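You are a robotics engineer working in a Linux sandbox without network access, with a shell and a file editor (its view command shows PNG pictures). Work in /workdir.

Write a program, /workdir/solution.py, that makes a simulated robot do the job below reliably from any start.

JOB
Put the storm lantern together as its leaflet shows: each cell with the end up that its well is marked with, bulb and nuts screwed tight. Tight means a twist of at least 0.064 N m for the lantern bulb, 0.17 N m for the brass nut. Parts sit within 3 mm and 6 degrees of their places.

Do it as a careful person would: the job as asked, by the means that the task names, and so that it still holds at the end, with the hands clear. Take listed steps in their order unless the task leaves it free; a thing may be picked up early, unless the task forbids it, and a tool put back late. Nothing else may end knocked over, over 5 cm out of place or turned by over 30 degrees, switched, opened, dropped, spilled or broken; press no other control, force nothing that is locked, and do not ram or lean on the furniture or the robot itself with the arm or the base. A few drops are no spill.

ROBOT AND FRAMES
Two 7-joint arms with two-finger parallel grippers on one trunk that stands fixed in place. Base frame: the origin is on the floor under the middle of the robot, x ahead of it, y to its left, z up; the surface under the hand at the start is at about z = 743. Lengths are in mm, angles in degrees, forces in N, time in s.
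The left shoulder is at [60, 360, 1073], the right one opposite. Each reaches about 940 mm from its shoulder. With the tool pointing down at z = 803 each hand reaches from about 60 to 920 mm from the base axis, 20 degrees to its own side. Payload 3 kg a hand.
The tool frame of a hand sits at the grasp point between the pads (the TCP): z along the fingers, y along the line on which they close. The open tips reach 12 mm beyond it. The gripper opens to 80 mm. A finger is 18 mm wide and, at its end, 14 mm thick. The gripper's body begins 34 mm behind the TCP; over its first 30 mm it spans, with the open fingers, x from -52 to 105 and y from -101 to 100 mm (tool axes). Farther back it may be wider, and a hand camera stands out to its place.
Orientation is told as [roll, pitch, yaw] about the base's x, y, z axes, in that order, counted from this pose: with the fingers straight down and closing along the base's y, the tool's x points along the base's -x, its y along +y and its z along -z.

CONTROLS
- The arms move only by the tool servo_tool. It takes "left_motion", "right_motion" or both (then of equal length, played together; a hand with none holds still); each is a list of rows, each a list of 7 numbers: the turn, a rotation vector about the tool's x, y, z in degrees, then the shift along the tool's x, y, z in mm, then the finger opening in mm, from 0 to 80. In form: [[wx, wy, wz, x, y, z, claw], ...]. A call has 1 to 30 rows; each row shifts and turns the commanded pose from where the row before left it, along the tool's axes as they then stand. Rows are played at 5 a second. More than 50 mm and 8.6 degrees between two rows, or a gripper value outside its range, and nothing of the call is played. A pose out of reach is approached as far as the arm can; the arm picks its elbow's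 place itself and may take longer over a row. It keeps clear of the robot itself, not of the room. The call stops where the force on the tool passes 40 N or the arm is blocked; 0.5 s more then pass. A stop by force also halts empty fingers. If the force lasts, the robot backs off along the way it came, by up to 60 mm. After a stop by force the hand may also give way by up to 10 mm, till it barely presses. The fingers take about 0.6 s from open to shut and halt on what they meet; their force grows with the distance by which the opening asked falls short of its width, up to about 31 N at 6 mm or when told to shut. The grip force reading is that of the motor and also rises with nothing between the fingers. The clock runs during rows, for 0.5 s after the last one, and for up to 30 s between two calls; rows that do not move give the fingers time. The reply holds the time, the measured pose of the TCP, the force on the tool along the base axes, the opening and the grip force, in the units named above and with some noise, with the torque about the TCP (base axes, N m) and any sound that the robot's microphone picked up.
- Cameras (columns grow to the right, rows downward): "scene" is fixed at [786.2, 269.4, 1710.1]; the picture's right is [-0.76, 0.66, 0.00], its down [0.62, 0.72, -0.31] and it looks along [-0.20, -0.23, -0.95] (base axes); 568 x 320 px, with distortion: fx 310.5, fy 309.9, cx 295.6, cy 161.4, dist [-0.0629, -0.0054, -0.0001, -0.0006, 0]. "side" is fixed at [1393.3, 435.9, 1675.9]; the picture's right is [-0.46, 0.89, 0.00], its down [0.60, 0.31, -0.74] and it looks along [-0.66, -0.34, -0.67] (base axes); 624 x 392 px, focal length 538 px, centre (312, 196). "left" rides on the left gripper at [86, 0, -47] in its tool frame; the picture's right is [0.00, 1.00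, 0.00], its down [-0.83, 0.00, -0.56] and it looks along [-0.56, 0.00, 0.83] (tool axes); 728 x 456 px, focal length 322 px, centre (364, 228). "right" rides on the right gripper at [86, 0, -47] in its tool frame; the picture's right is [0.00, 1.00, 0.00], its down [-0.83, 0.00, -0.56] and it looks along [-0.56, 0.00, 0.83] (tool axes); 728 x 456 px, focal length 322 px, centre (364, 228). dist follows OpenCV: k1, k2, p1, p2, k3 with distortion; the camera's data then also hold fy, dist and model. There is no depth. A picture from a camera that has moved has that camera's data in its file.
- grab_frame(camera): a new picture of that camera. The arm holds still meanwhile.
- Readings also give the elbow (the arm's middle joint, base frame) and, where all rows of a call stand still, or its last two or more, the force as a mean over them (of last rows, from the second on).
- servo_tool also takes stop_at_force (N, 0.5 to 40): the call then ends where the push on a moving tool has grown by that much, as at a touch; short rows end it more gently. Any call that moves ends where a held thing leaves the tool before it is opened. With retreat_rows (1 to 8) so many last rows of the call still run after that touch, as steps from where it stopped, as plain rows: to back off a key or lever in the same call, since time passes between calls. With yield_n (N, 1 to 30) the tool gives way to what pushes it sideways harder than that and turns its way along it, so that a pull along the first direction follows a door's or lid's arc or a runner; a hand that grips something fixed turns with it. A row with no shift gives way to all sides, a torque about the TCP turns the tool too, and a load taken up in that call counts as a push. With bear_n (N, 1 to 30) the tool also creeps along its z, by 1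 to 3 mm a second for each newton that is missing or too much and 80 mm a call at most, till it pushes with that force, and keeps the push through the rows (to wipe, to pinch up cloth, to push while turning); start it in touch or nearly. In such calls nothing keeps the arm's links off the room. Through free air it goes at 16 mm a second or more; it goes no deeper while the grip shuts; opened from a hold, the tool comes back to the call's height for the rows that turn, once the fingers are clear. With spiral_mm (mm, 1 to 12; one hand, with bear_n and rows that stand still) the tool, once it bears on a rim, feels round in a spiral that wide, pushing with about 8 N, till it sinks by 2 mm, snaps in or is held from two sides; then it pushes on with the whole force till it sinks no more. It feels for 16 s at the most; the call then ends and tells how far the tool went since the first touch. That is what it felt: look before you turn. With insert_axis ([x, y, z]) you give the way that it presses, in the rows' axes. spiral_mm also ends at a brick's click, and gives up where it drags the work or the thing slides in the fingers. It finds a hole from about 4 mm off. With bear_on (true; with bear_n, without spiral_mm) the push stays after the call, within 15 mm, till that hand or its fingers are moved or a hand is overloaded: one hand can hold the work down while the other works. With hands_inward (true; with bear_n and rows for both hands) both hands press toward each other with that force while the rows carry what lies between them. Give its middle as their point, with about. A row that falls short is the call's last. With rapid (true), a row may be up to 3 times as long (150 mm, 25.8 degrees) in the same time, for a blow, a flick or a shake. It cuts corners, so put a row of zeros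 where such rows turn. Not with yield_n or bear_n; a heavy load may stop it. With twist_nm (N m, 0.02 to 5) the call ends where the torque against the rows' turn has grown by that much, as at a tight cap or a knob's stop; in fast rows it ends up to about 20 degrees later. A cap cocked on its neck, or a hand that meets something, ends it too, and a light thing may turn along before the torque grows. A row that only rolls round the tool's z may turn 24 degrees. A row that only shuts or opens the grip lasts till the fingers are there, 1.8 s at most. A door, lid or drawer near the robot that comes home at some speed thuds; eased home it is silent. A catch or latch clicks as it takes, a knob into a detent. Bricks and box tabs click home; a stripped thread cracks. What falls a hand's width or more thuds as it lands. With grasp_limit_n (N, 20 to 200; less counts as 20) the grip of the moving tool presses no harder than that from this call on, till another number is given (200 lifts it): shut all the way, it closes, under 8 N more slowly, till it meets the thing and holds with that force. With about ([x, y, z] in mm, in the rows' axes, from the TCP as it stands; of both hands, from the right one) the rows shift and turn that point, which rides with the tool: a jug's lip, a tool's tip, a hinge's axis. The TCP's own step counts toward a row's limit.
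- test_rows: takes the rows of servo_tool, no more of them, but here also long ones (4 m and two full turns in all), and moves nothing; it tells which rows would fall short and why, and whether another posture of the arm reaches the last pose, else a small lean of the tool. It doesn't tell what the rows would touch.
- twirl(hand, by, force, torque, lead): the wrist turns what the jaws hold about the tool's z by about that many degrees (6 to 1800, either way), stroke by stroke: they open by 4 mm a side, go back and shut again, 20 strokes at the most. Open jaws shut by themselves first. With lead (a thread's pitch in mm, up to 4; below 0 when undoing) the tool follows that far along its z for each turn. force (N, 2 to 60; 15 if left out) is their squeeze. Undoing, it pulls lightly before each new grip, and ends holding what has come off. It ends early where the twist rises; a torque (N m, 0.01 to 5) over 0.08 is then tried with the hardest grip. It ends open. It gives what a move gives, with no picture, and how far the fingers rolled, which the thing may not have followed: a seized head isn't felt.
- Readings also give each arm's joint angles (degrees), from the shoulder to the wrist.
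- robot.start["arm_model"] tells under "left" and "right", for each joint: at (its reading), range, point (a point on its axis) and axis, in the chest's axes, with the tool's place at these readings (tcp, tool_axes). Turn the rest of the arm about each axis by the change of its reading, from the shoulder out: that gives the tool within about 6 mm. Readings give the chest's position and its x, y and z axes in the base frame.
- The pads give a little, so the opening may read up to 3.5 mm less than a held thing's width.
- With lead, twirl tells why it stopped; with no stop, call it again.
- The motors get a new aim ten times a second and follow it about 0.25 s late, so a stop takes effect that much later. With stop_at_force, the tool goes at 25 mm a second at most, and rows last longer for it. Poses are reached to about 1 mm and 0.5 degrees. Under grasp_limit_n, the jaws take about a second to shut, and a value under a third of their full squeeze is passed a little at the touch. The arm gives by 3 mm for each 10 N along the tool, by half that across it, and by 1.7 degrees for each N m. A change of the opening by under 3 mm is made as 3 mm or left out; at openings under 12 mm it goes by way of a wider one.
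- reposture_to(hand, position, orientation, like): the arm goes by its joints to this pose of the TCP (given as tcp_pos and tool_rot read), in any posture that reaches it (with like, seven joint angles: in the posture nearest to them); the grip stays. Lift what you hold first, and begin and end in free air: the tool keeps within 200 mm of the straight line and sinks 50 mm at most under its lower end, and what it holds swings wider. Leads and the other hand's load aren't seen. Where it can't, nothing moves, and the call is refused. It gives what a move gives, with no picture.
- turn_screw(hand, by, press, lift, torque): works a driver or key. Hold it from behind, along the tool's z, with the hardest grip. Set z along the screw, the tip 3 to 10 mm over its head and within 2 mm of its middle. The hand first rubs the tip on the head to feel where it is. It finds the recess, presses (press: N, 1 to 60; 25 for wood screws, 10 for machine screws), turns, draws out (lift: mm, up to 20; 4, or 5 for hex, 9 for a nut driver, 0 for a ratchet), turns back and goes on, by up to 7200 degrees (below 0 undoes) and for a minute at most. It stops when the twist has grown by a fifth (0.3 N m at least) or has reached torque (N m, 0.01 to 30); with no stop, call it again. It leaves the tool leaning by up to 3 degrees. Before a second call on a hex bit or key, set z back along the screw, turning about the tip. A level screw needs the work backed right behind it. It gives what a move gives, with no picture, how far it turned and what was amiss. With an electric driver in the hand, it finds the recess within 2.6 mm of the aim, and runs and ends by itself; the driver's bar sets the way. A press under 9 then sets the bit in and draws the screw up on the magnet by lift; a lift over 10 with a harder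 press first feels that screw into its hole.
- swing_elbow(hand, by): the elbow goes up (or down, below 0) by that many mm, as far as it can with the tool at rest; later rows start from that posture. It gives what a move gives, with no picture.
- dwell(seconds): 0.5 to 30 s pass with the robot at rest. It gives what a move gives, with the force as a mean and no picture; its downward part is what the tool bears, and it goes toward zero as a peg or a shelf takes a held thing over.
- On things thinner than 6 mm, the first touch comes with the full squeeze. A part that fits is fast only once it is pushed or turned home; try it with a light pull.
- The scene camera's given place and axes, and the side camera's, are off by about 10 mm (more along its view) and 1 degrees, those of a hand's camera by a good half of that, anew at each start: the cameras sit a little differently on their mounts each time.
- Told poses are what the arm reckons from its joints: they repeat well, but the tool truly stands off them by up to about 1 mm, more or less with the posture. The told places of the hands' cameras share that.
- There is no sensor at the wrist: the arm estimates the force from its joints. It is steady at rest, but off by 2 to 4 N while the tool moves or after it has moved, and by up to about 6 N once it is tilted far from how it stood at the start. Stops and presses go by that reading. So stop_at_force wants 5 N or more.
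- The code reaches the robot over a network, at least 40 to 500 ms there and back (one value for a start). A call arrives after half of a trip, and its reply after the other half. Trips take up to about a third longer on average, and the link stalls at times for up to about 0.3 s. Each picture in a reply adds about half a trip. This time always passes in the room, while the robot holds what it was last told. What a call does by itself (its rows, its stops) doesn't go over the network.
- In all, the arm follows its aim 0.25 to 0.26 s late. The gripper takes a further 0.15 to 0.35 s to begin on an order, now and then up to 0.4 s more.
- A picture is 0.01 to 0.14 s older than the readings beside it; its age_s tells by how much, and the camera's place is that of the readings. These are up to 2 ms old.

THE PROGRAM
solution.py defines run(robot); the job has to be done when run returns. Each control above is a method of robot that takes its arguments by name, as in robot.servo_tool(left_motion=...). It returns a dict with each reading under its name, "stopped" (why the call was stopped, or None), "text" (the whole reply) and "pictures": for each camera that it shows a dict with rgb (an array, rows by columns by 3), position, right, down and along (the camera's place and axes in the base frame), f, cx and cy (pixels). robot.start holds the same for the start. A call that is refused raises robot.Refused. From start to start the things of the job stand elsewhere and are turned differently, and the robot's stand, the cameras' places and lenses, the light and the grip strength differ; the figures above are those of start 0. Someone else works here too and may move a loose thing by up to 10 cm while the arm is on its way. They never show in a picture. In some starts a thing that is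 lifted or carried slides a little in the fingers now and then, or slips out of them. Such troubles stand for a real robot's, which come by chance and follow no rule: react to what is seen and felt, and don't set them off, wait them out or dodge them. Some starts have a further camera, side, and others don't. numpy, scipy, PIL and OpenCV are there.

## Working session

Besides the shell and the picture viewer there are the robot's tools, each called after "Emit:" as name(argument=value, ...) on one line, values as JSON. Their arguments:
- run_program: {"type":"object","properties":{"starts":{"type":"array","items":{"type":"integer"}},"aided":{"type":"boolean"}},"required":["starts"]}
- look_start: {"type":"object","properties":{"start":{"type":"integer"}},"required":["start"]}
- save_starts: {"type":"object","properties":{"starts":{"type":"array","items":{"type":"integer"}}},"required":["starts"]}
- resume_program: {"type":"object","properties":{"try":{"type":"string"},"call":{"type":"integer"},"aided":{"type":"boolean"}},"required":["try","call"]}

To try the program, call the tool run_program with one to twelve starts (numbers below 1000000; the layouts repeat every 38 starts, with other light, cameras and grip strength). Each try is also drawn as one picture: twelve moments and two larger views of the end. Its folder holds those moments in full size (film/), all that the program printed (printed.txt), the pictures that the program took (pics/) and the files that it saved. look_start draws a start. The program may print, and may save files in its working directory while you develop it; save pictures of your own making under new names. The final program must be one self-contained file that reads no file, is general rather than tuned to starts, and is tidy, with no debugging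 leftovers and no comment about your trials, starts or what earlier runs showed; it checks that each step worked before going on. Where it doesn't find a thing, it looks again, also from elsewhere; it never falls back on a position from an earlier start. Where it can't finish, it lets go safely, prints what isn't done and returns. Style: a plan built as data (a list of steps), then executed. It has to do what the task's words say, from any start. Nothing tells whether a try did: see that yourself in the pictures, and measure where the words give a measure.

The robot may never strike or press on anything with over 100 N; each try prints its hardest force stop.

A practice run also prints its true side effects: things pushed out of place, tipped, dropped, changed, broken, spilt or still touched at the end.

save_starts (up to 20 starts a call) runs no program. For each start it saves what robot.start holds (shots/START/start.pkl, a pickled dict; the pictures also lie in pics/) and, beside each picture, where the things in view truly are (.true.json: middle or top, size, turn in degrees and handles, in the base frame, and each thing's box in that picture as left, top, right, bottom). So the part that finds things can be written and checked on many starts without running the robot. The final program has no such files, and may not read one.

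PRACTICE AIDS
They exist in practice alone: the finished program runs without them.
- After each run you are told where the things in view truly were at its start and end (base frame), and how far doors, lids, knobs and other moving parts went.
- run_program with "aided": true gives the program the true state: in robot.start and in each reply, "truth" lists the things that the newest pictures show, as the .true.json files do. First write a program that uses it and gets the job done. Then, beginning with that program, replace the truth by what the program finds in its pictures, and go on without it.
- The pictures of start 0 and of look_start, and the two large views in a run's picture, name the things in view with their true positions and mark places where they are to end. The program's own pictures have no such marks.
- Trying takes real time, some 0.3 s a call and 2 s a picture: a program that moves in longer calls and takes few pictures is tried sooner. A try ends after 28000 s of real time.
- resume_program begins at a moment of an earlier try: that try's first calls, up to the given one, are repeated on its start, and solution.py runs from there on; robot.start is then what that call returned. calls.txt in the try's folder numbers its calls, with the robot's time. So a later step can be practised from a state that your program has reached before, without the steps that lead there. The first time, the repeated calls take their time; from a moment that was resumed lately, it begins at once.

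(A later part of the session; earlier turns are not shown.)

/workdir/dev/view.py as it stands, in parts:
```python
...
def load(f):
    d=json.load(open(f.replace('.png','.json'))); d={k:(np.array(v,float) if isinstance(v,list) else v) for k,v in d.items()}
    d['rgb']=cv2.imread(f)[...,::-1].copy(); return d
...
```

View /workdir/runs/049_start114/film.png

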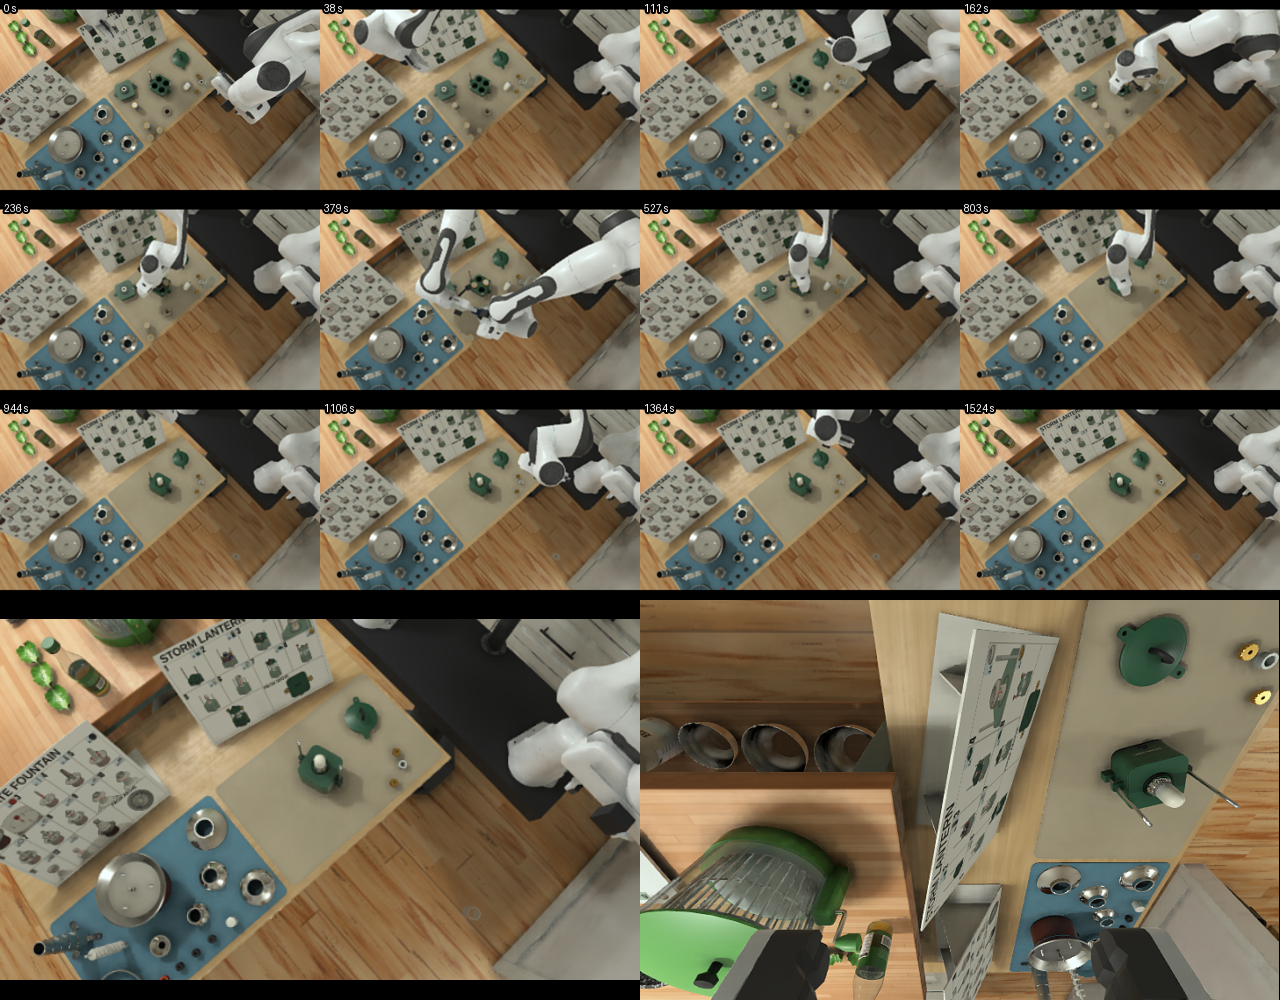

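View /workdir/runs/049_start161/film.png

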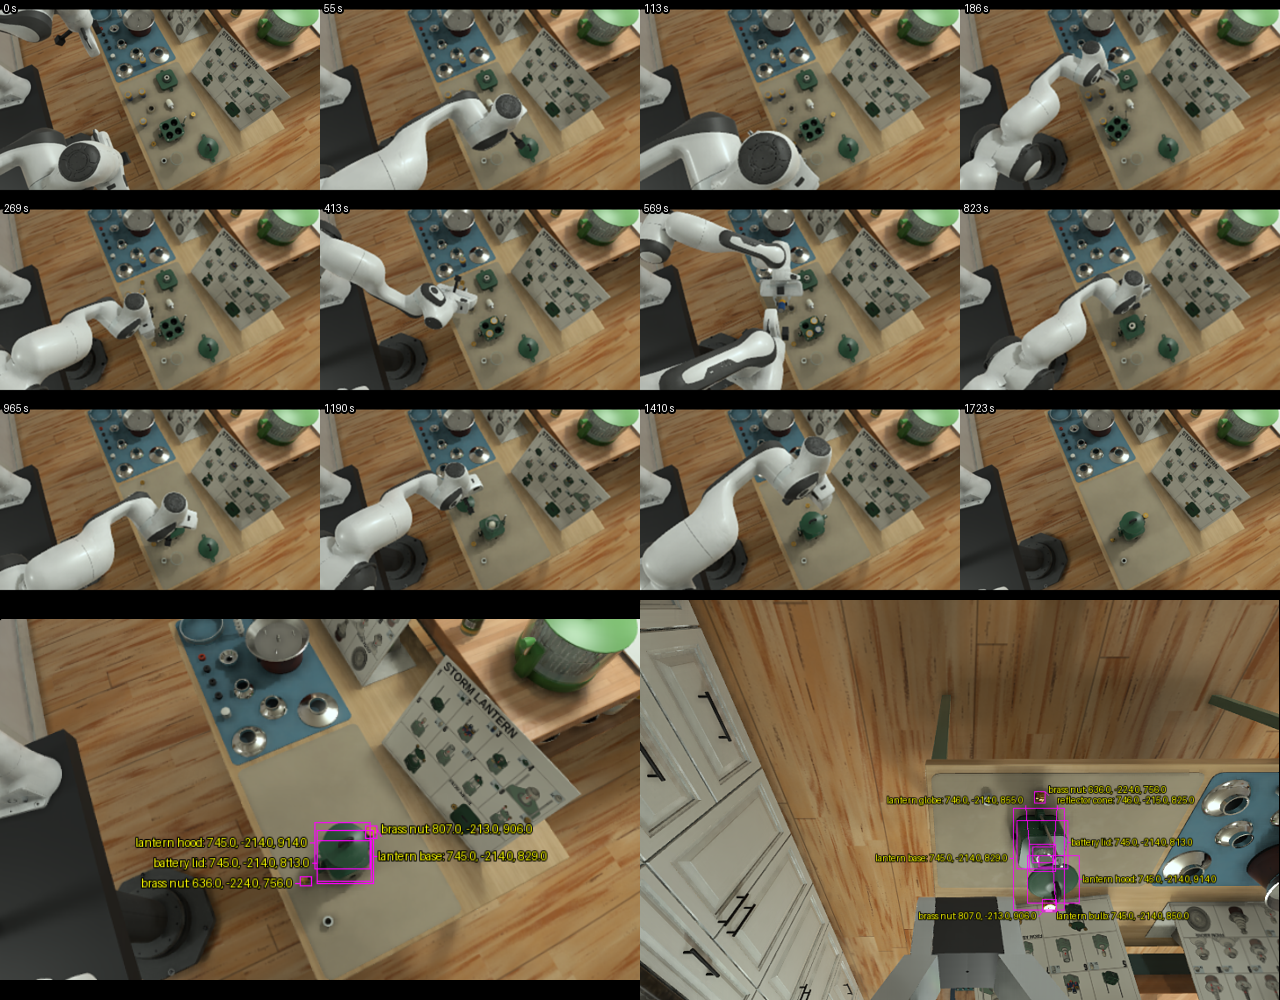

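```bash
cd /workdir/runs/049_start114; awk '$2>840 && $2<935' calls.txt | tr '\n' ';'; echo; ls pics | grep png | awk -F_ '$1>500 && $1<560' | tr '\n' ' '; sed -n 140,290p /workdir/dev/p3_arm.py
```

```text
414 841.1 s servo_tool;415 842.3 s servo_tool;416 843.7 s servo_tool;417 850.0 s servo_tool;418 851.4 s servo_tool;419 853.3 s servo_tool;420 854.7 s servo_tool;421 855.9 s servo_tool;422 857.0 s servo_tool;423 858.4 s servo_tool;424 859.8 s servo_tool;425 861.0 s servo_tool;426 862.2 s servo_tool;427 863.5 s servo_tool;428 864.9 s servo_tool;429 866.2 s servo_tool;430 867.3 s servo_tool;431 868.8 s servo_tool;432 870.1 s servo_tool;433 871.4 s servo_tool;434 872.7 s servo_tool;435 874.1 s servo_tool;436 875.3 s servo_tool;437 876.5 s servo_tool;438 877.9 s servo_tool;439 879.3 s servo_tool;440 880.6 s servo_tool;441 881.8 s servo_tool;442 882.1 s grab_frame;443 884.8 s servo_tool;444 887.8 s reposture_to;445 890.8 s reposture_to;446 891.0 s grab_frame;447 896.3 s servo_tool;448 896.5 s grab_frame;449 901.4 s servo_tool;450 903.3 s servo_tool;451 904.9 s servo_tool;452 905.1 s grab_frame;453 906.9 s servo_tool;454 908.7 s dwell;455 910.1 s servo_tool;456 912.3 s reposture_to;457 914.3 s reposture_to;458 916.6 s reposture_to;459 916.8 s grab_frame;460 918.6 s reposture_to;461 918.9 s grab_frame;462 921.1 s reposture_to;463 921.4 s grab_frame;
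502_right.png 509_left.png 511_left.png 513_left.png 518_right.png 520_right.png 522_right.png 524_right.png 526_right.png 528_right.png 530_right.png 532_right.png 534_right.png 536_right.png 538_right.png 541_right.png 545_right.png 547_right.png 549_right.png 551_right.png 553_right.png 555_right.png 557_right.png 559_right.png         if np.linalg.norm(tool[:3, 3] - 207 * tool[:3, 2] - self.shoulder) > 805:
            return None
        first = self.axes[0][2] * bearing(tool[:3, 3] - 207 * tool[:3, 2] - self.shoulder)
        joints = np.array([first, 15, 0, 110, 0, 60, 0.0])
        joints[6] = self.roll_sign * bearing((inverse(self.forward(joints)[0]) @ tool)[:3, 0])
        for _ in range(30):
            now, points, axes = self.forward(joints)
            error = np.r_[(tool[:3, 3] - now[:3, 3]) / 300, now[:3, :3] @ np.radians(turn_between(now, tool))]
            if np.linalg.norm(error) < 0.002:
                break
            jacobian = np.r_[np.cross(axes, now[:3, 3] - points).T / 300, axes.T]
            jacobian[:, 2] = 0
            step = np.degrees(jacobian.T @ np.linalg.solve(jacobian @ jacobian.T + 1e-3 * np.eye(6), error))
            joints = joints + step * min(1, 30 / np.abs(step).max())
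            joints[3] = max(joints[3], 31)
        else:
            return None
        middle = self.limits[6].mean()
        joints[6] = middle + wrap(joints[6] - middle)
        return joints if self.joint_room(joints) > 2 else None

    def joint_room(self, joints):
        return float(np.minimum(joints - self.limits[:, 0], self.limits[:, 1] - joints).min())

    def roll_room(self, joints):
        """How far the wrist can still roll clockwise."""
        return float(np.max(self.roll_sign * (self.limits[6] - joints[6])))

    def link_gap(self, joints, points):
        """Least distance to any of the points from the forearm, from its bulge on the inner side and from the wrist."""
        tool, at, axes = self.forward(joints)
        bulge = at[4] - np.sign(self.shoulder[1]) * 82 * axes[5]
        rods = (at[3], at[4], 65), (bulge + 0.5 * (at[3] - at[4]), bulge, 58), (at[4], apply(tool, (0, 0, -207)), 58)
        return min(segment_gap(a, b, points) - radius for a, b, radius in rods)

    def drawn_in(self, joints, share):
        """The posture with the hand drawn in and up by that share, facing the same way."""
        return joints + share * (np.r_[joints[0], DRAWN_IN, joints[6]] - joints)

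    # -- moves

    def rows(self, way, step, swing):
        rows, pose = [], self.aim
        for goal in way:
            rotation, offset = turn_between(pose, goal).round(4), (goal[:3, 3] - pose[:3, 3]).round(4)
            pace = swing if rotation[:2].any() or offset.any() else 2.6 * swing
            count = max(1, int(np.ceil(max(np.linalg.norm(offset) / step, np.linalg.norm(rotation) / pace))))
            for _ in range(count):
                along = pose[:3, :3].T @ offset / count
                rows.append([float(v) for v in (*rotation / count, *along, self.opening)])
                pose = pose @ shift(along) @ turn(rotation / count)
        return rows

    def play(self, rows, **options):
        """Send rows; returns why they were stopped, or None."""
        for first in range(0, len(rows), 30):
            self.take(self.robot.servo_tool(**{self.side + '_motion': rows[first:first + 30]}, **options))
            if self.reply['stopped']:
                break
        return self.reply['stopped']

    def at(self, pose):
        return distance(self.tool, pose) < 0.9 and np.linalg.norm(turn_between(self.tool, pose)) < 0.7

    def follow(self, way, step=30.0, swing=8.0, **options):
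        """Go through the poses in straight lines; returns why it was stopped, or None."""
        stopped = self.play(self.rows(way, step, swing) + [[0.0] * 6 + [self.opening]], **options)
        self.aim = way[-1] if self.at(way[-1]) and not stopped else self.tool
        return stopped

    def move(self, *way, step=30.0, **options):
        """A move that has to arrive."""
        for _ in range(3):
            stopped = self.follow(way, step, **options)
            if stopped:
                raise Trouble(f'the {self.side} arm {stopped}')
            if self.at(way[-1]):
                return
            way = way[-1:]
        DEBUG('short', self.side, (way[-1] - self.tool)[:3, 3], turn_between(self.tool, way[-1]), self.joints, self.posture(way[-1]), self.reply['text'].split('chest axes')[1][50:])
        if distance(self.tool, way[-1]) > 3:
            raise Trouble(f'the {self.side} arm falls short of its goal')

    def creep(self, *way):
        """A slow move among things, which ends at a touch."""
        self.move(*way, step=5.0, stop_at_force=9)

    def hop(self, joints, goal, splits=2):
        """One move by the joints; if the robot finds no way, it is made in halves."""
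        try:
            self.take(self.robot.reposture_to(hand=self.side, position=goal[:3, 3].tolist(),
                                              orientation=told_angles(goal), like=joints.tolist()))
        except self.robot.Refused:
            DEBUG('refused', self.joints, joints)
            if not splits:
                raise
            halfway = (self.joints + joints) / 2
            self.hop(halfway, self.forward(halfway)[0], splits - 1)
            self.hop(joints, goal, splits - 1)
        self.aim = self.tool
        if self.reply['stopped']:
            raise Trouble(f"the {self.side} arm {self.reply['stopped']}")

    def swing(self, postures, goal):
        """Go through the postures by the joints, in hops short enough to stay near straight, and end at the pose."""
        hops = []
        for a, b in zip(postures, postures[1:]):
            if np.abs(b - a).max() > 0.5:
                trace = [self.forward(joints)[0] for joints in np.linspace(a, b, 7)]
                count = int(max(sum(map(distance, trace, trace[1:])) / 480, np.abs(b - a).max() / 160)) + 1
                hops += list(np.linspace(a, b, count + 1)[1:])
        for joints in hops[:-1]:
            self.hop(joints, self.forward(joints)[0])
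        self.hop(postures[-1], goal)

    def grip(self, opening):
        self.opening = float(np.clip(opening, 0, OPEN))
        self.play([[0.0] * 6 + [self.opening]])
```

```bash
cd /workdir/runs/049_start114/pics; python3 - <<'E'
import cv2,json,numpy as np
ims=[]
for n in ('446','448','452','459'):
    im=cv2.imread(f'{n}_right.png'); c=json.load(open(f'{n}_right.json')); print(n,np.round(c['position']),np.round(c['along'],2)); ims.append(im)
cv2.imwrite('/tmp/m.png',np.vstack([np.hstack(ims[:2]),np.hstack(ims[2:])]))
E
```

```text
[ WARN:0@0.012] global loadsave.cpp:275 findDecoder imread_('446_right.png'): can't open/read file: check file path/integrity
Traceback (most recent call last):
  File "<stdin>", line 4, in <module>
FileNotFoundError: [Errno 2] No such file or directory: '446_right.json'
```

View /tmp/m.png

```text
The path /tmp/m.png does not exist. Please provide a valid path.
```

```bash
cd /workdir/runs/049_start114/pics; ls | grep png | awk -F_ '$1>430 && $1<500' | tr '\n' ' '; grep grab_frame ../calls.txt | awk '$1>430 && $1<500{printf "%s ",$1}'
```

```text
491_right.png 495_right.png 498_right.png 442 446 448 452 459 461 463 467 469 471 473 475 477 479 481 483 485 487 490 493 495 497 499 
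```

```bash
cat > /tmp/pic.py <<'E'
import sys,cv2,json,os,numpy as np
run=sys.argv[1]; want=[int(x) for x in sys.argv[2:]]
d=f'/workdir/runs/{run}'
calls=[int(l.split()[0]) for l in open(d+'/calls.txt') if 'grab_frame' in l]
pics=sorted((f for f in os.listdir(d+'/pics') if f.endswith('png') and not f.startswith('000')),key=lambda f:int(f.split('_')[0]))
print(len(calls),len(pics))
ims=[]
for n in want:
    f=pics[calls.index(n)]; c=json.load(open(d+'/pics/'+f[:-3]+'json')); print(n,f,np.round(c['position']),np.round(c['along'],2)); ims.append(cv2.imread(d+'/pics/'+f))
if len(ims)%2: ims.append(ims[0]*0)
cv2.imwrite('/tmp/m.png',np.vstack([np.hstack(ims[i:i+2]) for i in range(0,len(ims),2)]))
E
python3 /tmp/pic.py 049_start114 446 448 452 459
```

```text
223 223
446 495_right.png [256. 123. 996.] [ 0.54  0.15 -0.83]
448 498_right.png [256. 123. 896.] [ 0.55  0.15 -0.82]
452 502_right.png [255. 124. 903.] [ 0.54  0.14 -0.83]
459 509_left.png [ 384.  146. 1112.] [ 0.07 -0.   -1.  ]
```

View /tmp/m.png

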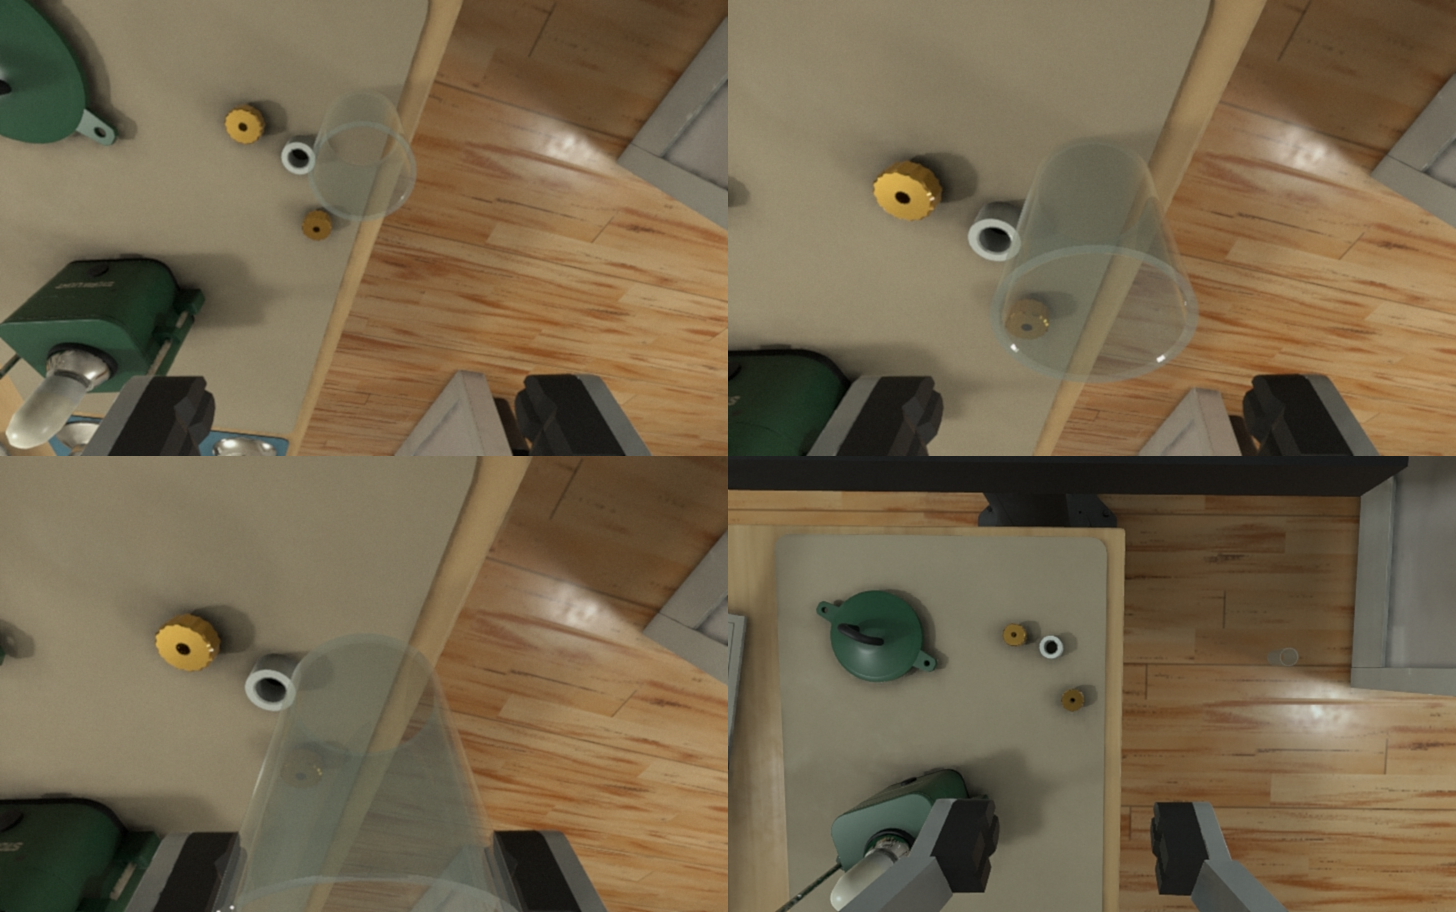

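```bash
cd /workdir/dev; cat p1_geom.py; grep -n "def reconsider" -A32 p2_find.py; grep grab_frame /workdir/runs/049_start161/calls.txt | tail -12 | tr '\n' ';'; tail -12 /workdir/runs/049_start161/calls.txt | tr '\n' ';'
```

```text
# ---------------------------------------------------------------- geometry

X, Y, Z = np.eye(3)
inverse = np.linalg.inv


def unit(v):
    v = np.asarray(v, float)
    return v / np.maximum(np.linalg.norm(v, axis=-1, keepdims=True), 1e-9)


def shift(*offset):
    pose = np.eye(4)
    pose[:3, 3] = np.hstack(offset)
    return pose


def turn(rotation_vector):
    pose = np.eye(4)
    pose[:3, :3] = cv2.Rodrigues(np.radians(np.asarray(rotation_vector, float)))[0]
    return pose


def apply(pose, points):
    return np.asarray(points, float) @ pose[:3, :3].T + pose[:3, 3]


def turn_between(a, b):
    """Rotation vector, in the axes of a, that turns a into b."""
    return Rotation.from_matrix(a[:3, :3].T @ b[:3, :3]).as_rotvec(degrees=True)


def distance(a, b):
    return float(np.linalg.norm(a[:3, 3] - b[:3, 3]))


def bearing(v):
    return float(np.degrees(np.arctan2(v[1], v[0])))


def heading(angle):
    return np.array([np.cos(np.radians(angle)), np.sin(np.radians(angle)), 0.0])


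def angle_between(u, v):
    return float(np.degrees(np.arccos(np.clip(unit(u) @ unit(v), -1, 1))))


def wrap(angle, period=360):
    return (angle + period / 2) % period - period / 2


def moved(pose, offset):
    """The pose shifted along the base axes."""
    return shift(offset) @ pose


def at_height(pose, z):
    return moved(pose, (z - pose[2, 3]) * Z)


def between(a, b, share):
    return moved(a @ turn(share * turn_between(a, b)), share * (b - a)[:3, 3])


def upright(pose, z):
    """The pose, stood level at a height."""
    return shift(pose[:2, 3], z) @ turn(bearing(pose[:3, 0]) * Z)


def spun_like(pose, like):
    """The pose, spun about its own z so that its y axis comes as near as it can to that of `like`."""
    return pose @ turn((bearing(like[:3, 1] @ pose[:3, :3]) - 90) * Z)


def downward(yaw, lean=0.0, toward=None):
    """Tool pointing down with its camera facing `yaw`; the fingers lean to `toward`."""
    axis = -heading((yaw if toward is None else toward) + 90)
    return turn(lean * axis) @ turn(yaw * Z) @ turn(180 * Y)
108:def reconsider(part, views, known):
109-    """Like `rate`, but a round part is tried in each way that it may rest there; the plainer ways are given a lead."""
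110-    kind, spot = part.kind, shift(part.middle[:2], TABLE)
111-    guesses = [(0.05, part.pose)]
112-    for tilt in kind.tilts if kind.round else ():
113-        guesses += [(0.1 * (tilt == 0), spot @ turn(yaw * Z) @ kind.resting(tilt)) for yaw in range(0, 360, 45 if tilt % 180 else 360)]
114-    tries = [(lead, Part(kind, pose), reach) for lead, pose in guesses for reach in (6, 16)]
115-    _, best, _ = max(tries, key=lambda trial: trial[0] + rate(trial[1], views, known, trial[2]))
116-    part.pose = spun_like(best.pose, part.pose) if kind.round else best.pose
117-    part.score, part.sights = best.score, best.sights
118-    return part.score
119-
120-
121-def colour_share(part, views, others):
122-    """Share of the part's telltale spots that show in the colour they should have."""
123-    hits = []
124-    for view in views:
125-        round_it = np.array([np.r_[part.middle[:2], TABLE] + 50 * heading(a) for a in range(0, 360, 20)])
126-        ground = np.log(np.maximum(view.sample(view.project(round_it)), 0) + 3)
127-        ground_green, ground_red = np.median(ground[:, 1]), np.median(ground[:, 0] - ground[:, 1])
128-        for test, spots in part.kind.colours:
129-            spots = apply(part.pose, spots)
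130-            spots = spots[view.shows(spots, [part.thing, *others])]
131-            if len(spots):
132-                red, green, blue = np.log(np.maximum(view.sample(view.project(spots)), 0) + 3).T
133-                hits += list(test(Colour(red - green, blue - green, green - ground_green, red - green - ground_red)))
134-    return float(np.mean(hits)) if hits else 1.0
135-
136-
137-def sight_base(view, middle, half, yaws):
138-    """The base as one picture shows it, allowing for a camera that sits askew; None if it is not there."""
139-    survey, best, least = Survey([view], middle, half), None, 0.6
140-    for lift in (0, 12, -12, 24, -24):
700 1451.9 s grab_frame;702 1453.6 s grab_frame;704 1456.7 s grab_frame;786 1622.5 s grab_frame;791 1629.9 s grab_frame;795 1639.4 s grab_frame;803 1656.8 s grab_frame;805 1658.4 s grab_frame;807 1660.0 s grab_frame;809 1691.7 s grab_frame;811 1693.4 s grab_frame;813 1695.0 s grab_frame;811 1693.4 s grab_frame;812 1694.8 s reposture_to;813 1695.0 s grab_frame;814 1704.2 s dwell;815 1705.5 s servo_tool;816 1708.6 s dwell;817 1709.9 s servo_tool;818 1713.0 s dwell;819 1714.4 s servo_tool;820 1717.4 s dwell;821 1718.8 s servo_tool;822 1722.4 s reposture_to;
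```

```bash
python3 /tmp/pic.py 049_start161 795 803 809 813
```

```text
157 157
795 858_right.png [ 551. -220.  848.] [ 0.55 -0.14 -0.82]
803 867_right.png [ 604. -245. 1100.] [ 0.27  0.04 -0.96]
809 873_right.png [ 643. -246. 1098.] [ 0.27  0.06 -0.96]
813 877_right.png [ 561. -237. 1111.] [ 0.07  0.02 -1.  ]
```

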